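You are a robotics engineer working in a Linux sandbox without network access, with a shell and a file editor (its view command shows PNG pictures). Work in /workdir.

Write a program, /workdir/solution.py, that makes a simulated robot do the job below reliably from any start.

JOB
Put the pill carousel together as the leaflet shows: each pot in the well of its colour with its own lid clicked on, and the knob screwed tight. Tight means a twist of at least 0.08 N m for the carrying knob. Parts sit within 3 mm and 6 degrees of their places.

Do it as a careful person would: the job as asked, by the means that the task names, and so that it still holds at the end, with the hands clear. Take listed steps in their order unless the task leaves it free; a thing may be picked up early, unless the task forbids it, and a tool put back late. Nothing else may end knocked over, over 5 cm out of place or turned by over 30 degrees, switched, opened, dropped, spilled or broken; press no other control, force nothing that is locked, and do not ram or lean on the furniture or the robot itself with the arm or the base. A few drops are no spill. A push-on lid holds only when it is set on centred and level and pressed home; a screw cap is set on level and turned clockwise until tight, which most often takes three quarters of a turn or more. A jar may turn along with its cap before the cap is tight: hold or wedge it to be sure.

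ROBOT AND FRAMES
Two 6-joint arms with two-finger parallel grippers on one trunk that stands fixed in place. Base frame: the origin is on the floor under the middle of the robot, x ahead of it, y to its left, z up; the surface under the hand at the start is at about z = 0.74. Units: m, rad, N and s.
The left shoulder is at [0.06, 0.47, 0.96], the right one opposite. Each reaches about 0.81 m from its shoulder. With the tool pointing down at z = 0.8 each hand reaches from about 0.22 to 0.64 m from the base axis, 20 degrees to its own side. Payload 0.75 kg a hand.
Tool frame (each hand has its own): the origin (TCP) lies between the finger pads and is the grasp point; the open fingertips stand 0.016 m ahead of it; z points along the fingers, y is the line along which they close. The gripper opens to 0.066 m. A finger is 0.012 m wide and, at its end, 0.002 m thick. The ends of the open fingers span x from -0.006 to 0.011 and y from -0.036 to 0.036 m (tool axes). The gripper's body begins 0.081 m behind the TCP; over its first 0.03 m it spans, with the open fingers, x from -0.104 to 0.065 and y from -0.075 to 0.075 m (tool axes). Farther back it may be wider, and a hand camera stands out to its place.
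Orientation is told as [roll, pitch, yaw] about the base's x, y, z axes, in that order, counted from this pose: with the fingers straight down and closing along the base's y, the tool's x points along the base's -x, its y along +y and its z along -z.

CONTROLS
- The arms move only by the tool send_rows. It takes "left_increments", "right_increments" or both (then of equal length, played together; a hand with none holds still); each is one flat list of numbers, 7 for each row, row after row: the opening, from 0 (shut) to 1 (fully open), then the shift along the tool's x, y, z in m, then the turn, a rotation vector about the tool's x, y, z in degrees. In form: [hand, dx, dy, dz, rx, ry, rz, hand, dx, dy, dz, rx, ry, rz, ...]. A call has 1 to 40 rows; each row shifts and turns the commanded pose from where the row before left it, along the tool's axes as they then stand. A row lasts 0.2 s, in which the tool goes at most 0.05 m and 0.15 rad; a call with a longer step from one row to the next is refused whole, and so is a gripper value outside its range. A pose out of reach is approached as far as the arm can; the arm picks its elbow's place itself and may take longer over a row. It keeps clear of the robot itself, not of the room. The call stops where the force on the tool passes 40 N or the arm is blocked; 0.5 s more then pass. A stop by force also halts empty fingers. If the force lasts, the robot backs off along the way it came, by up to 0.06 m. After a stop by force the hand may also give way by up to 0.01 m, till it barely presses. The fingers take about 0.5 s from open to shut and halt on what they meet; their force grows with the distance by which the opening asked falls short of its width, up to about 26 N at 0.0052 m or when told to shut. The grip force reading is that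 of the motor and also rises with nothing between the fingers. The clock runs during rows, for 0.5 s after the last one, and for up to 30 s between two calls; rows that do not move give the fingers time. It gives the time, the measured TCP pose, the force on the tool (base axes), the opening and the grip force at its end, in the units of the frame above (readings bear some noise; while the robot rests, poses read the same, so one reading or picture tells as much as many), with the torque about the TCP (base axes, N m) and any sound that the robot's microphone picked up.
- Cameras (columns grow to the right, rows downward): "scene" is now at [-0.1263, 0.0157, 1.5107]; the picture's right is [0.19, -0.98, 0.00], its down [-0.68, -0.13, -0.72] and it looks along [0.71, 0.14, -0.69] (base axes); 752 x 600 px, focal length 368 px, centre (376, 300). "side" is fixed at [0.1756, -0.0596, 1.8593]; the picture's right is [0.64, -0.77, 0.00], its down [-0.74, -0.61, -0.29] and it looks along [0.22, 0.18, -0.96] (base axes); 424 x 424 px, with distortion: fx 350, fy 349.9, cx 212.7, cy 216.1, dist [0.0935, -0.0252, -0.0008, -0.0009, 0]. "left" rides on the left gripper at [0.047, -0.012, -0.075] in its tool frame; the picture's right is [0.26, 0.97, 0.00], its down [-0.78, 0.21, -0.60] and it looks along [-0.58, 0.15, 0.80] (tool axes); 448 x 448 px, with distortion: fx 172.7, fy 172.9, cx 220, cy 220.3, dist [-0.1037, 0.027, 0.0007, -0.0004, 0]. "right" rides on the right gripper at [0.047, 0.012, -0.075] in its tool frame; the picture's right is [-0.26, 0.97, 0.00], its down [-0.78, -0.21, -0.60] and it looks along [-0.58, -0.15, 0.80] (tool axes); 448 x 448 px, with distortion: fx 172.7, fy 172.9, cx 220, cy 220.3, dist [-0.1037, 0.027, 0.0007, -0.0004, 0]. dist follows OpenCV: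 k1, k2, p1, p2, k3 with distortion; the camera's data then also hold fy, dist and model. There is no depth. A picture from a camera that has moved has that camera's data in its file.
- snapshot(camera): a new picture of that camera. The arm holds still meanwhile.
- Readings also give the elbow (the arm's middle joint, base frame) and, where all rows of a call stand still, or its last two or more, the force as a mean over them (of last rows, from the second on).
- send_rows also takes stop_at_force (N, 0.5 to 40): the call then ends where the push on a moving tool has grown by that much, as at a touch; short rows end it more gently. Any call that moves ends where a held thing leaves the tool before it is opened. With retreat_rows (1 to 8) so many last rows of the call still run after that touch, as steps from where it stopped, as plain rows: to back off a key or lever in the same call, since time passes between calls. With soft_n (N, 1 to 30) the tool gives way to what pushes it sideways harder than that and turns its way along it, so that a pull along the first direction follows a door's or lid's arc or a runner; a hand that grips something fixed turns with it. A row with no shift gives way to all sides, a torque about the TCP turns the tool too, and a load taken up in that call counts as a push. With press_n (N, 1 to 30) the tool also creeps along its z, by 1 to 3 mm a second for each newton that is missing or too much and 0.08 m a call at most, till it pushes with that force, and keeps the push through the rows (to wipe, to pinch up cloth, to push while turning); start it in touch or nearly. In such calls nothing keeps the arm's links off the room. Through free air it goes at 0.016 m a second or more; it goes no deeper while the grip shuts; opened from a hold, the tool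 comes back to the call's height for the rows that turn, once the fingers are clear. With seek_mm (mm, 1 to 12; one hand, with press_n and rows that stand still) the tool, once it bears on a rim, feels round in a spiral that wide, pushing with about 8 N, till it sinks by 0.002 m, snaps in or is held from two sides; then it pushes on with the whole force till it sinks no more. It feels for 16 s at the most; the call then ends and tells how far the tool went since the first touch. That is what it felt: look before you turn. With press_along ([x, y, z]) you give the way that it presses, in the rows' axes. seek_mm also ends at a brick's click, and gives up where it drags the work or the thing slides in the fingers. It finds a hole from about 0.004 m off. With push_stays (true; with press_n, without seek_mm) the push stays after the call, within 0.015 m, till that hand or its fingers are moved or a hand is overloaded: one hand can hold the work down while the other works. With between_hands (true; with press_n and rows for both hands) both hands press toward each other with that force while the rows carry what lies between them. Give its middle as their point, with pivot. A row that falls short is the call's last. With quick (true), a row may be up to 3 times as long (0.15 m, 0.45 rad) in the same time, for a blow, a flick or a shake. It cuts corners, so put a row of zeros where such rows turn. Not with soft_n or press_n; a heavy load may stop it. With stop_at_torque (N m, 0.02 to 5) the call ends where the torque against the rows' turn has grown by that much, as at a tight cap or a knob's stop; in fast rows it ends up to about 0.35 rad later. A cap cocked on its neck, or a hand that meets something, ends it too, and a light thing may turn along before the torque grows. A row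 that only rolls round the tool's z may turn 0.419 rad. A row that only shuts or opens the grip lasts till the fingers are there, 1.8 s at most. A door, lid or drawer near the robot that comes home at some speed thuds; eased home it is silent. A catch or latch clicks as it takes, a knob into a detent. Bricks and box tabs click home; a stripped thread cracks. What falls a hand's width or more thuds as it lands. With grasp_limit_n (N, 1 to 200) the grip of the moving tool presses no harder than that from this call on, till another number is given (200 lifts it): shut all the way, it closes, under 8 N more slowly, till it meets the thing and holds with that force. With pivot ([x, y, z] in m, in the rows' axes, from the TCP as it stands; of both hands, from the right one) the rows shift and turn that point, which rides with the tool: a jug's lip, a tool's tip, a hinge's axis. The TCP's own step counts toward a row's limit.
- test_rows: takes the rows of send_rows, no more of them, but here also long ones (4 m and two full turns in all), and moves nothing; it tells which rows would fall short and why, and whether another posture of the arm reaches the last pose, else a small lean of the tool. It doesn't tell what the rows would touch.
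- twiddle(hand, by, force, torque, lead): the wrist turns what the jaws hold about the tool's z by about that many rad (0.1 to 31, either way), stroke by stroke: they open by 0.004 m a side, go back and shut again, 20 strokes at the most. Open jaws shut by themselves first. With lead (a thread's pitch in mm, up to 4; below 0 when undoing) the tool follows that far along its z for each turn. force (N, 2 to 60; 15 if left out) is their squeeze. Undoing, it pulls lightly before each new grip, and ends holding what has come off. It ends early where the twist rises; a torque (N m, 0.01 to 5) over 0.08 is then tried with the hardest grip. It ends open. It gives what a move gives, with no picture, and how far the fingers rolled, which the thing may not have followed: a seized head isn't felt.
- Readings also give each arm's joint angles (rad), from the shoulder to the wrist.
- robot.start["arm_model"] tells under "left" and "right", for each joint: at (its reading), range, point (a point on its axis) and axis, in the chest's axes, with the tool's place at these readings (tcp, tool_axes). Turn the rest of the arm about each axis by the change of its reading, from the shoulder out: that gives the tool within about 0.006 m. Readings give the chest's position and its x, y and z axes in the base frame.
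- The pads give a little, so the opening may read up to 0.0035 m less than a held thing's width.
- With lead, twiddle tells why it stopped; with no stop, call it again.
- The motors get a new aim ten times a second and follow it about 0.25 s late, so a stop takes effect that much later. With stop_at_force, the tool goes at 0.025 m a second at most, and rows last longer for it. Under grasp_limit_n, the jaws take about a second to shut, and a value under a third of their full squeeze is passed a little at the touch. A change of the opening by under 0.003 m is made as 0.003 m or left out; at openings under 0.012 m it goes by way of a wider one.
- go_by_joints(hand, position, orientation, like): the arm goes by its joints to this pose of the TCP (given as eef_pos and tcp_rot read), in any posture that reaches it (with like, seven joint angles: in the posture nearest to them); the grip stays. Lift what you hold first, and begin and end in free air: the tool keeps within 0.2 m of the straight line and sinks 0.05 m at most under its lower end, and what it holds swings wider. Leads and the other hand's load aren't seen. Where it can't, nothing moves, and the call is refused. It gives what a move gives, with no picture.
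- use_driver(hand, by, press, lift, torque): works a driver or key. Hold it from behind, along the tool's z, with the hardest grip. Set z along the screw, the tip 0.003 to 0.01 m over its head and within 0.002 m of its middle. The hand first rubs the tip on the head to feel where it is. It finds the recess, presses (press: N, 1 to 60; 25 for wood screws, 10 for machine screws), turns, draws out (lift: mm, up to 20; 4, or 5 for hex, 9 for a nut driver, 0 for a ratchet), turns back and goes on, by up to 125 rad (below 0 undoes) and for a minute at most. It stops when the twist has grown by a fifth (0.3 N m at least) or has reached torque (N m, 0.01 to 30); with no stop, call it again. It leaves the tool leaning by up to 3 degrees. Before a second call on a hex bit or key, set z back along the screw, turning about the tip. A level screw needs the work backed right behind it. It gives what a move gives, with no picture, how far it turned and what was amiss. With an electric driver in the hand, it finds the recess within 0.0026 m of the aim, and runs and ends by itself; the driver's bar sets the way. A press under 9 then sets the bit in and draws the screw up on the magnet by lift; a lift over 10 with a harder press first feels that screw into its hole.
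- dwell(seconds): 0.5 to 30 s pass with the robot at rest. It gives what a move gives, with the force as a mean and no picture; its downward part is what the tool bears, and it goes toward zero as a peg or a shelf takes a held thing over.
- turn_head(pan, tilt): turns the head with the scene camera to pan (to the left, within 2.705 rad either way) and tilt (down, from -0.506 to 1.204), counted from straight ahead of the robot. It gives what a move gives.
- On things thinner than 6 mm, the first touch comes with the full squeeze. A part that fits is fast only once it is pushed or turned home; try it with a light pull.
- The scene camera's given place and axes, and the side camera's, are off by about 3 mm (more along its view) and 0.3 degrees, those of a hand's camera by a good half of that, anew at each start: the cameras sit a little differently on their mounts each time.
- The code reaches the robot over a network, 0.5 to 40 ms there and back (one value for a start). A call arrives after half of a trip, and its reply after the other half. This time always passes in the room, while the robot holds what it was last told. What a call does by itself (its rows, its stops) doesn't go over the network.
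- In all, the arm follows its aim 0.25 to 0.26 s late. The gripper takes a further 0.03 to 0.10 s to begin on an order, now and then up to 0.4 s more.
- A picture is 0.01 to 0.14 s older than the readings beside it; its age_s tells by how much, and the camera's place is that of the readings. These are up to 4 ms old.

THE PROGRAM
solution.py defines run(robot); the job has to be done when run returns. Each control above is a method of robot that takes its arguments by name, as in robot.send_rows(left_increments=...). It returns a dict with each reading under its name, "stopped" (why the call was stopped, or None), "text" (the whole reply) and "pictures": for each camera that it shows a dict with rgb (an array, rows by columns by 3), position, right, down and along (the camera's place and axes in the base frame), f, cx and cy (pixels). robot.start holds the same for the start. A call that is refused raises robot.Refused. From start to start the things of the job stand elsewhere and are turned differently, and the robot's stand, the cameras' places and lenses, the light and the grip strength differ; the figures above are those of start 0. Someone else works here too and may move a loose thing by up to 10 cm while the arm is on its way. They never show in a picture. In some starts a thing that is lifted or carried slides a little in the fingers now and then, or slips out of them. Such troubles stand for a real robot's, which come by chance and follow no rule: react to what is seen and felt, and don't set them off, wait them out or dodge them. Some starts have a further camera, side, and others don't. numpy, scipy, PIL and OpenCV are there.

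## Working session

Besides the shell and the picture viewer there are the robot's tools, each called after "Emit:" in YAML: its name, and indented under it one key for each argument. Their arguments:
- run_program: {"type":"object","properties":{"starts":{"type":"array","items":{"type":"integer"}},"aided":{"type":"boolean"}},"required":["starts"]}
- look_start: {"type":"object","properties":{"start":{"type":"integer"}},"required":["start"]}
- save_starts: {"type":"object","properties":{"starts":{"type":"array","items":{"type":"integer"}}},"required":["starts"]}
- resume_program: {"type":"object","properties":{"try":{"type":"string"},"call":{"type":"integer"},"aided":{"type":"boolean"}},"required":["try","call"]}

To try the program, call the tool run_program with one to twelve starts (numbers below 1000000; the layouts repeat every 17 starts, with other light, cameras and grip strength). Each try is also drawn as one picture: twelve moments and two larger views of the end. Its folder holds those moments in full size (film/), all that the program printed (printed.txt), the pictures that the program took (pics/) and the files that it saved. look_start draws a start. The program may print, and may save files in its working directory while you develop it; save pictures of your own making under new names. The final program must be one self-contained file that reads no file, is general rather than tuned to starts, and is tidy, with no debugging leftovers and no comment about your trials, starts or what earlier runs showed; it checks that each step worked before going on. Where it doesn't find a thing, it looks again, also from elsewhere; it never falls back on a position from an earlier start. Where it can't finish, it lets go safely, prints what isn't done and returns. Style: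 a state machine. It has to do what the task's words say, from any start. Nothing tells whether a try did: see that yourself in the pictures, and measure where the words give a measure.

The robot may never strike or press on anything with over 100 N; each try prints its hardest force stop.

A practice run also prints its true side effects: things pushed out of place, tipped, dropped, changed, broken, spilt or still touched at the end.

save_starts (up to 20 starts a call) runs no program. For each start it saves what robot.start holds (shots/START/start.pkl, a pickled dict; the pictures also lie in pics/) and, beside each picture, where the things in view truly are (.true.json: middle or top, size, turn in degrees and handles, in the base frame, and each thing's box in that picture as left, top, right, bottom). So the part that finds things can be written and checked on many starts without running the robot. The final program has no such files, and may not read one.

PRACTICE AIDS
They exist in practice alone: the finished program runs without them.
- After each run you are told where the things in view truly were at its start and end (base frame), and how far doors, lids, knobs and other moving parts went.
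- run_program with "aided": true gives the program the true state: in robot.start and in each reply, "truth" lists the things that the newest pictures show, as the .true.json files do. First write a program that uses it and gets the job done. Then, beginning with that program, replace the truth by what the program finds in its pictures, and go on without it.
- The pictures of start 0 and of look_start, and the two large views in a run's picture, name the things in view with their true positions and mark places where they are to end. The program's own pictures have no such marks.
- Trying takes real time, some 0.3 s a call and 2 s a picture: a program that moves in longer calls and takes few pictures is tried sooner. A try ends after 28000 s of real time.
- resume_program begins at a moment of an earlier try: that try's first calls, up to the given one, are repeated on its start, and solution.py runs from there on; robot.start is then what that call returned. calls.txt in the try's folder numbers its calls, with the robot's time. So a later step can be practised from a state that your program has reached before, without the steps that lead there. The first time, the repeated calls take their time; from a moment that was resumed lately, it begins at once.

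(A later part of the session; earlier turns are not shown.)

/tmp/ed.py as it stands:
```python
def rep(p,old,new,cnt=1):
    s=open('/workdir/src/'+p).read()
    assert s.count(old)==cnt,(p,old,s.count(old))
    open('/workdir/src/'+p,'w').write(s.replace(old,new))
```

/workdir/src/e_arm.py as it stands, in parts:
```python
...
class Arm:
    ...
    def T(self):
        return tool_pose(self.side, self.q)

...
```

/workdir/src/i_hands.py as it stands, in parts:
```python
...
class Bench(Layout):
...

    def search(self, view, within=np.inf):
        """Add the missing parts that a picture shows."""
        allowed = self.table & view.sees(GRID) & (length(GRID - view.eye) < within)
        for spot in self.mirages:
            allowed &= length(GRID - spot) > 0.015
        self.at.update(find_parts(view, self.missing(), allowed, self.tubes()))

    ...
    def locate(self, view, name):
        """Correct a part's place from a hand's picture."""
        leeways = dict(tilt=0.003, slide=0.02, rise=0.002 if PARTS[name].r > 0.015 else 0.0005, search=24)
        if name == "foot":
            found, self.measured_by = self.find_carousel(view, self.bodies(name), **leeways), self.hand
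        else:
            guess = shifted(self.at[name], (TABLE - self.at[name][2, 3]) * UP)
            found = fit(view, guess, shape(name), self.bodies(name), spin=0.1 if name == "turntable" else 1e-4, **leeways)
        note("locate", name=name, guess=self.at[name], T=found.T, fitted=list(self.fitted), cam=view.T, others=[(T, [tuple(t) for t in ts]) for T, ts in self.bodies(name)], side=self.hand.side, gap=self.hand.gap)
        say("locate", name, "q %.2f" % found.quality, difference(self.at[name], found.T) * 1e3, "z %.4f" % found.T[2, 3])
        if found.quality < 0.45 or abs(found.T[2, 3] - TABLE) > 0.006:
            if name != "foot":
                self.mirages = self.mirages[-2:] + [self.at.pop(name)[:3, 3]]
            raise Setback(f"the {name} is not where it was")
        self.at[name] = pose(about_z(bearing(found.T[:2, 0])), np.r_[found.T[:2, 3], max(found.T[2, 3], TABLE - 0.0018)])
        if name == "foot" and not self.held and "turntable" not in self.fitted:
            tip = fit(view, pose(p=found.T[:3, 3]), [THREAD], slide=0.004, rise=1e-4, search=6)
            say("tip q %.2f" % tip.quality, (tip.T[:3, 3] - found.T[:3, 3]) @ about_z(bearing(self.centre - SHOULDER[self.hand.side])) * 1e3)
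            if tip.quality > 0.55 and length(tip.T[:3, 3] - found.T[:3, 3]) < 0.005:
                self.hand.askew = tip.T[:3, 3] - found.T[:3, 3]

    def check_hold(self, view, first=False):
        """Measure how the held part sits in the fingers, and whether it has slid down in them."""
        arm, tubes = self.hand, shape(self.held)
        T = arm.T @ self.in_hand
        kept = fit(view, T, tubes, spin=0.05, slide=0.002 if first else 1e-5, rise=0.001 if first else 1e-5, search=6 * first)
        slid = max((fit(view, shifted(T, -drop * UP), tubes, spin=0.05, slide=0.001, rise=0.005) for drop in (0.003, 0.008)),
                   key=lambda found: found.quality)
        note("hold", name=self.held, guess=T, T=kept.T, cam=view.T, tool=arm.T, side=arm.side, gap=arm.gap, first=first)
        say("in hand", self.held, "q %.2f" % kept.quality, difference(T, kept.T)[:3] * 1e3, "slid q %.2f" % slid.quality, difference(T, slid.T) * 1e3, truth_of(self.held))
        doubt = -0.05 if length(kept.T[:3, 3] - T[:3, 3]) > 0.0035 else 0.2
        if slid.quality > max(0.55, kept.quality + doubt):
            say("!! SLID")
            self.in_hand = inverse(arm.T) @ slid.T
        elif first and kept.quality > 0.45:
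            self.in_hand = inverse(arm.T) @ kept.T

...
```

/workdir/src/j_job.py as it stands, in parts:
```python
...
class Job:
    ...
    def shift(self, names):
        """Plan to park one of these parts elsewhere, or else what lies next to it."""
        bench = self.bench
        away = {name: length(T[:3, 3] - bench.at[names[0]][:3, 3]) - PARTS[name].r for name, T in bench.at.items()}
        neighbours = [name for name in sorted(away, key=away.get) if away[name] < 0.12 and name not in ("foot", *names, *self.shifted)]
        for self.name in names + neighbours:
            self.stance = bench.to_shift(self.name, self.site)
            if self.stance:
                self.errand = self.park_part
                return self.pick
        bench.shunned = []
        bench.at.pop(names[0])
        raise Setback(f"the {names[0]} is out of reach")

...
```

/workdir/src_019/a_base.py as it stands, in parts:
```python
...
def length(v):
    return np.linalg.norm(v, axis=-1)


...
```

```bash
cd /workdir && cat src/g_room.py src/h_bench.py
```

```text
# ---------------------------------------------------------------- room for the hand

PLATFORM = Tube("", 1000, 0, 0.838, 0, 0.18 - 1000, 0)  # the robot's own stand, whose front edge is straight


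def block(x, y, z, step=0.012):
    """Points that fill a box."""
    return np.array(list(itertools.product(*(np.linspace(a, b, 2 + int((b - a) / step)) for a, b in (x, y, z)))))


def finger_points():
    """One finger, from its pad outward."""
    back = np.linspace(0, 0.072, 13)
    near, far = np.interp(back, (0, 0.072), (0.01, 0.033)), np.interp(back, (0, 0.072), (-0.003, -0.024))
    thick = np.interp(back, (0, 0.045, 0.072), (0.0025, 0.022, 0.03))
    return np.vstack([np.c_[x, y, TIP - back] for x in (near, (near + far) / 2, far) for y in (0 * thick, thick)])


BODY = np.vstack([block((-0.025, 0.025), (-0.076, 0.076), (-0.09, -0.07), 0.011),
                  block((-0.11, -0.035), (-0.03, 0.03), (-0.13, -0.085), 0.016),
                  block((0.04, 0.066), (-0.024, 0.024), (-0.09, -0.068)),
                  block((-0.035, 0.035), (-0.035, 0.035), (-0.23, -0.1), 0.024)])
FINGER_POINTS = finger_points()
FOREARM_POINTS = block((0.035, 0.035), (-0.03, 0.03), (-0.24, 0), 0.03)


def hand_points(gap):
    finger = FINGER_POINTS + (0, gap / 2, 0)
    return np.vstack([finger, finger * (1, -1, 1), BODY])


def arm_points(side, q, hand):
    """Where the points of the hand and the forearm's underside are at these joint angles."""
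    T = tool_pose(side, q)
    forearm = pose(about_z(q[0]) @ about_y(q[1] + q[2]), apply(T, (0, 0, -HAND)))
    return np.vstack([apply(T, hand), apply(forearm, FOREARM_POINTS)])


def posts(tubes):
    return np.array([(t.x, t.y, t.r, t.z1) for t in tubes])


def clearance(points, obstacles):
    """The least distance from these points to the posts, which reach down to the floor."""
    points = points[points[:, 2] < obstacles[:, 3].max() + 0.04]
    low, high = points.min(0, initial=9) - 0.04, points.max(0, initial=-9) + 0.04
    x, y, r, top = obstacles[(obstacles[:, 3] > low[2])
                             & np.all((obstacles[:, :2] + obstacles[:, 2:3] > low[:2])
                                      & (obstacles[:, :2] - obstacles[:, 2:3] < high[:2]), 1)].T
    beside = np.hypot(points[:, :1] - x, points[:, 1:2] - y) - r
    return float(np.maximum(beside, points[:, 2:] - top).min(initial=0.04))


def hold(part, spot, yaw, lean):
    """The tool's pose when it holds a part whose base is at spot."""
    R = aimed(yaw, lean)
    height = part.grip_z + 0.006 * abs(np.sin(lean)) + 0.002 * np.cos(lean)
    return pose(R, spot + height * UP - R @ (0 if part == PARTS["knob"] else PAD, 0, TIP - 0.002))


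def around(side, out, inward, z, lean=0.0, twist=0.0):
    """A tool pose told from a shoulder: how far out, and how far round toward the other arm."""
    sign = 1 if side == "right" else -1
    return pose(aimed(sign * (inward + twist), lean), SHOULDER[side] * (1, 1, 0) + out * heading(sign * inward) + z * UP)


def raised(arm, T, z):
    """T lifted to the height z, and drawn in toward the shoulder if the arm needs that."""
    T = shifted(T, max(0, z - T[2, 3]) * UP)
    while joint_angles(arm.side, T)[2] - arm.offsets[2] < JOINT_RANGE[2, 0]:
        T = shifted(T, -0.004 * heading(bearing(T[:3, 3] - SHOULDER[arm.side])))
    return T
# ---------------------------------------------------------------- what is on the table, and the ways to reach it

LEANS = np.arange(-2, 11) / 10
TWISTS = np.arange(-1.5, 1.55, 0.15)
Stance = namedtuple("Stance", "cost arm yaw lean")


def best(stances):
    return min(filter(None, stances), key=lambda s: s.cost, default=None)


def wide(part):
    """The gap with which the fingers come down round a part."""
    return min(OPEN, 2 * part.grip_r + 0.018)


def narrow(part):
    """The gap with which they leave it among its neighbours."""
    return min(OPEN, 2 * part.grip_r + 0.005)


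class Layout:
    """The loose parts' poses, the parts fitted so far, and planning among them."""

    def __init__(self, arms):
        self.arms = arms
        self.at, self.fitted, self.fixtures, self.table = {}, ["foot"], [], None
        self.shunned = []  # tool poses at which a grip has failed
        self.drags = 0

    @property
    def centre(self):
        return self.at["foot"][:3, 3]

    def carousel(self, but=None):
        return [t for name in self.fitted if name != but for t in moved(shape(name, loose=False), seat(name))]

    def spindle(self):
        """The free length of the spindle, as a handle on the foot."""
        top = max(seat(name)[2] + PARTS[name].height for name in self.fitted)
        return Part("steel", SPINDLE, SPINDLE_TIP, SPINDLE, max(PARTS["foot"].grip_z, top + 0.003))

    def tubes(self, but=()):
        return [t for name, T in self.at.items() if name not in but
                for t in placed(self.carousel() if name == "foot" else shape(name), T)]

    def obstacles(self, but=()):
        return posts(self.tubes(but) + self.fixtures + [PLATFORM])

    def stance(self, arm, part, spot, lean, obstacles, yaw=None, gap=None):
        """The best way for an arm to hold a part at spot with this lean, if there is one."""
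        ahead, hand, found = bearing(spot - SHOULDER[arm.side]), hand_points(gap or wide(part)), None
        for twist in sorted(TWISTS, key=abs) if yaw is None else [wrapped(yaw - ahead)]:
            cost = 0.5 * twist ** 2 + 2 * (lean - 0.2) ** 2
            if found and found.cost < cost:
                break
            T = hold(part, spot, ahead + twist, lean)
            if not arm.reaches(T) or any(length(difference(T, bad) * (15, 15, 15, 1, 1, 1)) < 0.22 for bad in self.shunned):
                continue
            q = joint_angles(arm.side, T)
            points = arm_points(arm.side, q, hand)
            room = min(clearance(points, obstacles), points[2 * len(FINGER_POINTS):, 2].min() - TABLE)
            if room > 0.0015:
                cost += (0.004 / room) ** 2 + (0.15 / q[4]) ** 2 + (0.4 / (q[2] - BEND)) ** 4
                found = best([found, Stance(cost, arm, ahead + twist, lean)])
        return found

    def to_pick(self, arm, name, lean):
        return self.stance(arm, PARTS[name], self.at[name][:3, 3], lean, self.obstacles(but=[name]))

    def at_well(self, arm, part, offset, lean, angle=0.0):
        """The stance at a place on the turntable, facing the spindle, were it turned on by angle."""
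        T = swung(self.at["foot"], self.centre, angle)
        others = [t for t in placed(self.carousel(), T) if length((t.x, t.y) - apply(T, offset)[:2]) > 0.001]
        obstacles = posts(others + self.tubes(but=["foot"]) + self.fixtures + [PLATFORM])
        spot = apply(T, offset)
        stance = self.stance(arm, part, spot, lean, obstacles, bearing(self.centre - spot), narrow(part))
        if stance and arm.reaches(hold(part, spot + 0.045 * UP, stance.yaw, lean)):
            return stance

    def facing(self, arm, name):
        """By how much the turntable has to turn to have this part's well toward the arm."""
        return wrapped(bearing(SHOULDER[arm.side] - self.centre) - bearing(self.at["foot"][:3, :3] @ seat(name)))

    def to_fit(self, arm, name, lean):
        """The stance for fitting a part, if need be after the turntable is turned."""
        if name not in STACK:
            return self.at_well(arm, PARTS[name], seat(name), lean, self.facing(arm, name))
        if name != "knob" or lean == 0:
            return self.stance(arm, PARTS[name], self.centre + (SPINDLE_TIP + 0.015) * UP, lean, self.obstacles(but=[name]))

    def wanted_turn(self, arm, name, lean):
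        """By how much the turntable must turn before this pot or lid can be fitted."""
        now, ideal = self.at_well(arm, PARTS[name], seat(name), lean), self.to_fit(arm, name, lean)
        if now and now.cost < ideal.cost + 0.4:
            return 0.0
        ahead = self.facing(arm, name) + 0.3  # leaves room to turn on to the next well in the same grip
        then = self.at_well(arm, PARTS[name], seat(name), lean, ahead)
        return wrapped(ahead if then and then.cost < ideal.cost + 0.3 else ahead - 0.3)

    def to_swing(self, arm, part, offset, lean, angle):
        """The stance from which an arm can take what stands at a well through this angle."""
        stances = list(itertools.takewhile(bool, (self.at_well(arm, part, offset, lean, k * angle) for k in (0, 1, 0.5))))
        if len(stances) == 3:
            T = hold(part, apply(self.at["foot"], offset), stances[0].yaw, lean)
            if all(arm.reaches(swung(T, self.centre, k * angle)) for k in np.linspace(0, 1, 14)):
                return stances[0]._replace(cost=sum(s.cost for s in stances))

    def to_dial(self, angle):
        """The way to turn the turntable by angle or by most of it: the stance, what is gripped, where, and how far."""
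        for share in np.arange(1, 0.1, -0.15):
            ways = {}
            for colour, arm, lean in itertools.product(COLOURS, self.arms, LEANS):
                top = next((name for name in (colour + " lid", colour + " pot") if name in self.fitted), None)
                part, offset = PARTS[top] if top else WELL, seat(top or colour + " pot")
                stance = self.to_swing(arm, part, offset, lean, share * angle)
                if stance and stance.cost < 12:
                    ways[stance.cost] = stance, part, offset, share * angle
            if ways:
                return ways[min(ways)]
        raise Setback("no hand can turn the turntable")

    def to_retake(self, name):
        """The stance for gripping a lid or the knob where it sits."""
        if name == "knob":
            return best(self.stance(arm, PARTS[name], self.centre + seat(name), 0, self.obstacles(but=["foot"]))
                        for arm in self.arms)
        return best(self.at_well(arm, PARTS[name], seat(name), lean) for arm, lean in itertools.product(self.arms, LEANS))

    def to_drag(self, spot):
        obstacles = self.obstacles(but=["foot"])
        return best(self.stance(arm, self.spindle(), spot, lean, obstacles)
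                    and self.stance(arm, self.spindle(), self.centre, lean, obstacles)
                    for arm, lean in itertools.product(self.arms, LEANS))

    def direct(self, name):
        """The best stance for picking a part up so that it can be fitted in the same grip."""
        ways = []
        for arm, lean in itertools.product(self.arms, LEANS):
            pick = self.to_pick(arm, name, lean)
            put = pick and self.to_fit(arm, name, lean)
            ways.append(put and pick._replace(cost=pick.cost + put.cost))
        return best(ways)

    def handy(self, name, spot, site):
        """Whether a part at spot can still be picked up with the pots and lids on a carousel that stands at site."""
        later = [other for other in self.at if list(PARTS).index(other) > list(PARTS).index(name)]
        built = STACK[:STACK.index(name)] if name in STACK else STACK[:3]
        tubes = [t for under in built for t in moved(shape(under), site + seat(under))]
        if name not in STACK[:3]:
            tubes.append(Tube("", 0.093, 0, TABLE + seat("red lid")[2] + PARTS["red lid"].height, 0, *site[:2]))
        obstacles = posts(tubes + self.tubes(but=self.at.keys() - later) + self.fixtures + [PLATFORM])
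        stances = (self.stance(arm, PARTS[name], spot, lean, obstacles) for lean in LEANS for arm in self.arms)
        return any(stance and stance.cost < 3 for stance in stances)

    def to_park(self, arm, name, lean, site=None, anywhere=False):
        """A free spot on the table where this arm can set a part down, and the stance there.

        Unless anywhere will do, the part can be fitted from there at once, or when the foot has been brought to site."""
        part, was = PARTS[name], self.at.pop(name, None)
        obstacles = self.obstacles()
        track = [Tube("", 0.11, 0, 0, 0, x, y) for x, y, _ in np.linspace(self.centre, self.centre if site is None else site, 6)]
        taken = np.vstack([obstacles, posts(track)])
        margin = int((part.r + 0.025) / CELL)
        inside = cv2.erode(np.uint8(self.table), np.ones((2 * margin + 1,) * 2, np.uint8), borderValue=0) > 0
        spots = GRID[::3, ::3][inside[::3, ::3]]
        room = (length(spots[:, None, :2] - taken[:, :2]) - taken[:, 2]).min(1) - part.r
        out = length((spots - SHOULDER[arm.side])[:, :2])
        cost = (0.012 / np.maximum(room, 1e-3)) ** 2 + 3 * length(spots - self.centre) + 10 * np.maximum(out - 0.58, 0)
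        found, trials = None, 0
        for k in [k for k in np.argsort(cost) if room[k] > 0.012 and out[k] < 0.75][:400]:
            self.at[name], stance = pose(p=spots[k]), self.stance(arm, part, spots[k], lean, obstacles)
            if not stance or stance.cost > 3 or trials > 40:
                continue
            trials += 1
            if anywhere or (self.direct(name) if site is None else self.handy(name, spots[k], site)):
                found = spots[k], stance
                break
        self.at.pop(name, None)
        if was is not None:
            self.at[name] = was
        return found

    def to_shift(self, name, site=None):
        """The stance for picking a part up in order to park it."""
        picks = filter(None, (self.to_pick(arm, name, lean) for arm in self.arms for lean in LEANS))
        return next((s for s in sorted(picks, key=lambda s: s.cost) if self.to_park(s.arm, name, s.lean, site)), None)

    def foot_place(self):
        """Where the foot should stand so that both arms can work at it, and the parts that are in its way."""
        spots = np.vstack([self.centre, GRID[::2, ::2][self.table[::2, ::2]]])
        ways = spots - self.centre
        ease = 0.008 * (length(ways) == 0)
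        left, right = (length((spots - SHOULDER[side])[:, :2]) - ease for side in SHOULDER)
        fixed = posts(self.fixtures + [PLATFORM])
        room = (length(spots[:, None, :2] - fixed[:, :2]) - fixed[:, 2]).min(1) + ease
        fine = (left < 0.562) & (right < 0.72) & (room > 0.14) & (spots[:, 0] + ease > GRID[self.table][:, 0].min() + 0.11)
        if not fine.any():
            raise Setback("there is no place for the foot that both arms reach")
        cost = np.where(fine, 4 * length(ways) + 20 * np.maximum(right - 0.68, 0), np.inf)
        cost += (0.3 + 0.5 * self.drags + 40 * np.maximum(left - 0.555, 0)) * (ease == 0)
        blocks, sweep = {}, max(PARTS[name].r for name in self.fitted)
        for name in self.at.keys() - {"foot"}:
            p, r = self.at[name][:3, 3], PARTS[name].r + 0.008
            along = np.clip(ways @ (p - self.centre) / (length(ways) ** 2 + 1e-12), 0, 1)
            blocks[name] = (along > 0) & (length(self.centre + along[:, None] * ways - p) < sweep + r)
            if name not in STACK[:3] and "turntable" not in self.fitted:
                blocks[name] |= length(spots - p) + ease / 2 < PARTS["turntable"].r + r
            cost += blocks[name] * (3 if name == "turntable" else 1)
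        k = 0 if fine[0] and "turntable" in self.fitted else cost.argmin()
        return spots[k], [name for name in PARTS if name in blocks and blocks[name][k]]
```

```bash
cd /workdir && cat > /tmp/e1.py <<'EOF'
from ed import rep
rep("i_hands.py", """            if name != "foot":
                self.mirages = self.mirages[-2:] + [self.at.pop(name)[:3, 3]]
""", """            if name != "foot":
                self.doubt(name)
""")
rep("i_hands.py", """    def search(self, view, within=np.inf):
""", """    def doubt(self, name):
        \"\"\"Forget where a part is, and look for it elsewhere first.\"\"\"
        self.mirages = self.mirages[-2:] + [self.at.pop(name)[:3, 3]]

    def search(self, view, within=np.inf):
""")
rep("i_hands.py", """        doubt = -0.05 if length(kept.T[:3, 3] - T[:3, 3]) > 0.0035 else 0.2
        if slid.quality > max(0.55, kept.quality + doubt):""", """        margin = -0.05 if length(kept.T[:3, 3] - T[:3, 3]) > 0.0035 else 0.2
        if slid.quality > max(0.55, kept.quality + margin):""")
rep("j_job.py", """        bench.at.pop(names[0])
""", """        bench.doubt(names[0])
""")
EOF
cat ed.py; PYTHONPATH=. python3 /tmp/e1.py && ./build.sh exp/full.py && python3 -c "import solution" && cat src/e_arm.py
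```

```text
def rep(p,old,new,cnt=1):
    s=open('/workdir/src/'+p).read()
    assert s.count(old)==cnt,(p,old,s.count(old))
    open('/workdir/src/'+p,'w').write(s.replace(old,new))
1838 solution.py
# ---------------------------------------------------------------- the arms

SHOULDER = {"left": np.array([0.06, 0.47, 0.96]), "right": np.array([0.06, -0.47, 0.96])}
UPPER_ARM, BEND, FOREARM, HAND = np.hypot(0.3, 0.06), np.arctan2(0.06, 0.3), 0.3, 0.1997
JOINT_RANGE = np.array([(-2.6, 2.6), (-1.7, 1.215), (0.6, 2.9), (-2.0, 2.0), (0.2, 2.1), (-2.9, 2.9)])
STIFFNESS = np.array([150.0, 250.0, 200.0, 40.0, 40.0, 10.0])  # N m / rad
OPEN, TIP, PAD = 0.066, 0.016, 0.003  # the widest gap; the fingertips' z and the pads' x in the tool frame
# The left hand as its own camera sees it: one finger's corners, and four edges of the open fingers.
FINGER = 1e-3 * np.array([(-2, -1, 17), (9, -1, 17), (-2, 3, 17), (9, 3, 17), (-24, 4, -56), (33, -1, -53), (33, 12, -53),
                          (25, 26, -50), (18, 18, -22), (-24, 26, -56), (14, 45, -66), (-12, 45, -66)])
FINGER_EDGES = 1e-3 * np.array([[(-1.1, -32.6, 16.7), (-26.8, -40.3, -35.3)], [(17.5, -45.8, -20.3), (8.3, -35.1, 16.7)],
                                [(-22.8, 39.8, -35.3), (-2.8, 33.8, 16.7)], [(7.5, 36.3, 16.7), (16.1, 50.5, -20.3)]])
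CAMERA = np.array([0.047, -0.0125, -0.0745])


def tool_pose(side, q):
    column = about_z(q[0])
    forearm = column @ about_y(q[1] + q[2])
    R = forearm @ about_z(q[3]) @ about_y(q[4]) @ about_z(q[5])
    elbow = SHOULDER[side] + column @ about_y(q[1] + BEND)[:, 2] * UPPER_ARM
    return pose(R, elbow + forearm[:, 2] * FOREARM + R[:, 2] * HAND)


def joint_angles(side, T):
    """The elbow-up posture for a pose; a stretched arm if it is too far."""
    wrist = T[:3, 3] - T[:3, 2] * HAND - SHOULDER[side]
    far, out = length(wrist), length(wrist[:2])
    upper = np.arctan2(out, wrist[2]) - np.arccos(min(1, (UPPER_ARM ** 2 + far ** 2 - FOREARM ** 2) / (2 * UPPER_ARM * far)))
    fore = np.arctan2(out - UPPER_ARM * np.sin(upper), wrist[2] - UPPER_ARM * np.cos(upper))
    M = (about_z(bearing(wrist)) @ about_y(fore)).T @ T[:3, :3]
    return np.array([bearing(wrist), upper - BEND, fore - upper + BEND, np.arctan2(M[1, 2], M[0, 2]),
                     np.arccos(np.clip(M[2, 2], -1, 1)), np.arctan2(M[2, 1], -M[2, 0])])


def difference(A, B):
    """The shift and the turn that take pose A to pose B."""
    return np.r_[B[:3, 3] - A[:3, 3], turn_vector(B[:3, :3] @ A[:3, :3].T)]


def jacobian(side, q):
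    T = tool_pose(side, q)
    return np.column_stack([difference(T, tool_pose(side, q + step)) for step in 1e-6 * np.eye(6)]) * 1e6


def lag(q, way):
    """How far each joint stays behind its command, by weight and friction, when it turns the given way."""
    lean = (about_y(q[1] + q[2]) @ about_z(q[3]) @ about_y(q[4]))[0, 2]
    lever = 1.5 * UPPER_ARM * np.sin(q[1] + BEND) + FOREARM * np.sin(q[1] + q[2]) + 0.15 * lean
    sag, friction = np.array([[0, -33 * lever, -7, 0, -0.5 - 9 * lean, 0], [2.7, 4 + 16 * lever, 10, 2.5, 5, 3]])
    return 1e-3 * (sag + friction * way)


def eased(count):
    return 0.5 - 0.5 * np.cos(np.pi * np.arange(1, count + 1) / count)


class Arm:
    """One arm. Poses are true ones: the joints' readings with their measured offsets added."""

    def __init__(self, robot, side):
        self.robot, self.side = robot, side
        self.mirror = np.array([1, 1 if side == "left" else -1, 1])
        self.offsets, self.way, self.trim = np.zeros(6), np.zeros(6), np.zeros((3, 6))
        self.askew = np.zeros(3)  # how far the spindle's tip seems to this arm to lie beside the foot's middle
        self.snaps = 0
        self.read(robot.start)
        self.opening, self.aim, self.cast = OPEN, self.angles, None
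        self.mount = inverse(self.T) @ View(robot.start["pictures"][side]).T
        self.mount[:3, 3] = CAMERA * self.mirror

    def read(self, reply):
        R = Rotation.from_euler("xyz", reply[self.side + "_tcp_rot"]).as_matrix() @ FINGERS_DOWN
        self.angles = joint_angles(self.side, pose(R, reply[self.side + "_eef_pos"]))
        self.gap, self.force = reply[self.side + "_finger_gap"], np.array(reply[self.side + "_wrist_force"])
        self.twist, self.reply = -R[:, 2] @ reply[self.side + "_moment"], reply
        self.snaps += "snap" in reply.get("text", "")

    @property
    def q(self):
        return self.angles + self.offsets

    @property
    def T(self):
        return tool_pose(self.side, self.q)

    def reaches(self, T):
        q = joint_angles(self.side, T) - self.offsets
        return bool(np.all((q > JOINT_RANGE[:, 0]) & (q < JOINT_RANGE[:, 1])))

    def strain(self, q, force):
        """How far past the angles q the joints have to be commanded for the hand to exert a force."""
        return jacobian(self.side, q)[:3].T @ force / STIFFNESS

    def regain(self):
        """Give the arm a known command again, where it stands, after a call that was cut short."""
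        self.way = np.zeros(6)
        self.aim = self.angles + lag(self.q, self.way)
        T = tool_pose(self.side, self.aim)
        try:
            self.read(self.robot.go_by_joints(
                hand=self.side, position=T[:3, 3].tolist(), like=list(self.reply[self.side + "_joint angles"]),
                orientation=Rotation.from_matrix(T[:3, :3] @ FINGERS_DOWN).as_euler("xyz").tolist()))
        except self.robot.Refused:
            self.aim = self.angles

    def play(self, aims, **options):
        """Send joint commands, one to a row; too long a step is cut into several rows."""
        rows, last = [], tool_pose(self.side, self.aim)
        for aim in aims:
            T, rolling = tool_pose(self.side, aim), np.array_equal(aim[:5], self.aim[:5])
            step = difference(last, T)
            count = 1 + int(max(length(step[:3]) / 0.048, length(step[3:]) / (0.41 if rolling else 0.145)))
            for goal in [between(last, T, (k + 1) / count) for k in range(count)]:
                step = inverse(last) @ goal
                rows.append([self.opening / OPEN, *step[:3, 3], *np.degrees(turn_vector(step[:3, :3]))])
                last = goal
            self.aim = aim
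        for k in range(0, len(rows), 40):
            self.read(self.robot.send_rows(**{self.side + "_increments": np.ravel(rows[k:k + 40]).tolist()}, **options))
            why = self.reply["stopped"] or "out of reach" in self.reply["text"] and "out of reach"
            if why:
                self.regain()
                raise Stopped(f"the {self.side} arm: {why}")

    def follow(self, path, push=None, free=True, friction=0.9):
        """Go through these joint angles. A push is a force to put on what the hand meets."""
        aims, aim, last, moving = [], self.aim, self.q, np.full(6, push is not None or not free)
        for q in path:
            turning = abs(q - last) > 0.0012
            self.way, last = np.where(turning, np.sign(q - last), self.way), np.where(turning, q, last)
            moving |= turning
            which = (self.way.astype(int) + 1, np.arange(6))
            aim = np.where(moving, q - self.offsets + lag(q, friction * self.way) + self.trim[which], aim)
            aims.append(aim if push is None else aim + self.strain(q, push))
        self.play(aims + aims[-1:])
        if free and push is None:
            self.trim[which] = np.clip(self.trim[which] + 0.35 * moving * (path[-1] - self.q), -0.008, 0.008)

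    def line(self, A, B, step):
        """Joint angles along a straight way that starts and ends gently."""
        change = difference(A, B)
        count = 1 + int(np.pi / 2 * max(length(change[:3]) / step, length(change[3:]) / (4 * step)))
        return [joint_angles(self.side, between(A, B, share)) for share in eased(count)]

    def arc(self, A, B):
        """Joint angles along the way on which all joints turn evenly."""
        a, b = joint_angles(self.side, A), joint_angles(self.side, B)
        change = difference(A, B)
        count = 1 + int(np.pi / 2 * max(length(change[:3]) / 0.04, length(change[3:]) / 0.14, abs(b - a).max() / 0.2))
        return [a + share * (b - a) for share in eased(count)]

    def move(self, T, step=0.015, **options):
        self.follow(self.line(self.T, T, step), **options)

    def settle(self, T, within, height=0.0012):
        """Close in on a pose; the wrist, which is the finest, takes up the last bit sideways."""
        weights, allowed = np.array([1, 1, 0, 0.01, 0.01, 0.03]), np.array([within, within, height, 0.012, 0.012, 0.02])
        for _ in range(4):
            miss = difference(self.T, T)
            if np.all(abs(miss) < allowed):
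                return
            J = jacobian(self.side, self.q)[:, 3:]
            wrist = np.linalg.lstsq(J * weights[:, None], miss * weights, rcond=None)[0]
            enough = np.all(abs(miss - J @ wrist) < 0.9 * allowed)
            self.follow([self.q + np.r_[0, 0, 0, wrist] if enough else joint_angles(self.side, T)], friction=0.7)

    def press(self, force):
        """Bear straight down with this force. Each joint is given the torque that takes, so the hand does not wander."""
        strain = self.strain(self.q, -force * UP)
        self.way = np.sign(strain) * (abs(strain) * STIFFNESS > 0.02 * force)
        start, goal = self.aim, self.angles + lag(self.q, self.way) + strain
        self.play([start + share * (goal - start) for share in eased(4)] + [goal])

    def seek(self):
        """Feel round for the way in, pressing lightly."""
        down = jacobian(self.side, self.angles)[:3] @ np.linalg.solve(jacobian(self.side, self.q), np.r_[-UP, 0, 0, 0])
        along = down @ tool_pose(self.side, self.aim)[:3, :3] / length(down)
        self.read(self.robot.send_rows(**{self.side + "_increments": [self.opening / OPEN, 0, 0, 0, 0, 0, 0] * 3},
                                       press_n=3, press_along=along.tolist(), seek_mm=5))
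        self.regain()

    def roll(self, q, end, step, weight=0.0, **options):
        """Roll the hand to the angle end, bearing down with the other joints at q. Rolling shakes off their friction."""
        self.way, rest = np.zeros(6), (q - self.offsets + lag(q, 0) + self.trim[1] + self.strain(q, -weight * UP))[:5]
        angles = np.linspace(self.aim[5], end, 2 + int(abs(end - self.aim[5]) / step))
        self.play([np.r_[rest, angle] for angle in angles], **options)

    def grip(self, gap):
        self.opening = min(gap, OPEN)
        try:
            self.play([self.aim] * 3)
        except Stopped:  # the hand was under strain, and is at ease now
            self.play([self.aim] * 3)

    def look(self):
        """A picture from the hand, with the fingers left out of it."""
        view = View(self.robot.snapshot(camera=self.side)["pictures"][self.side], self.T @ self.mount)
        for sign in (-1, 1):
            corners = apply(inverse(self.mount), (FINGER + (0, self.gap / 2, 0)) * (1, sign, 1))
            hull = cv2.convexHull(np.float32(corners[:, :2] / np.maximum(corners[:, 2:], 0.004)))[:, 0]
            rim = np.linspace(hull, np.roll(hull, -1, 0), 12, axis=1).reshape(-1, 2).clip(-1.7, 1.7)
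            cv2.fillPoly(view.hidden, [np.int32(view.pixels(apply(view.T, np.c_[rim, np.ones(len(rim))])).round())], 1)
        view.hidden[385:] = 1
        view.hidden = cv2.dilate(view.hidden, np.ones((9, 9), np.uint8))
        return view.balance(self.cast)
```

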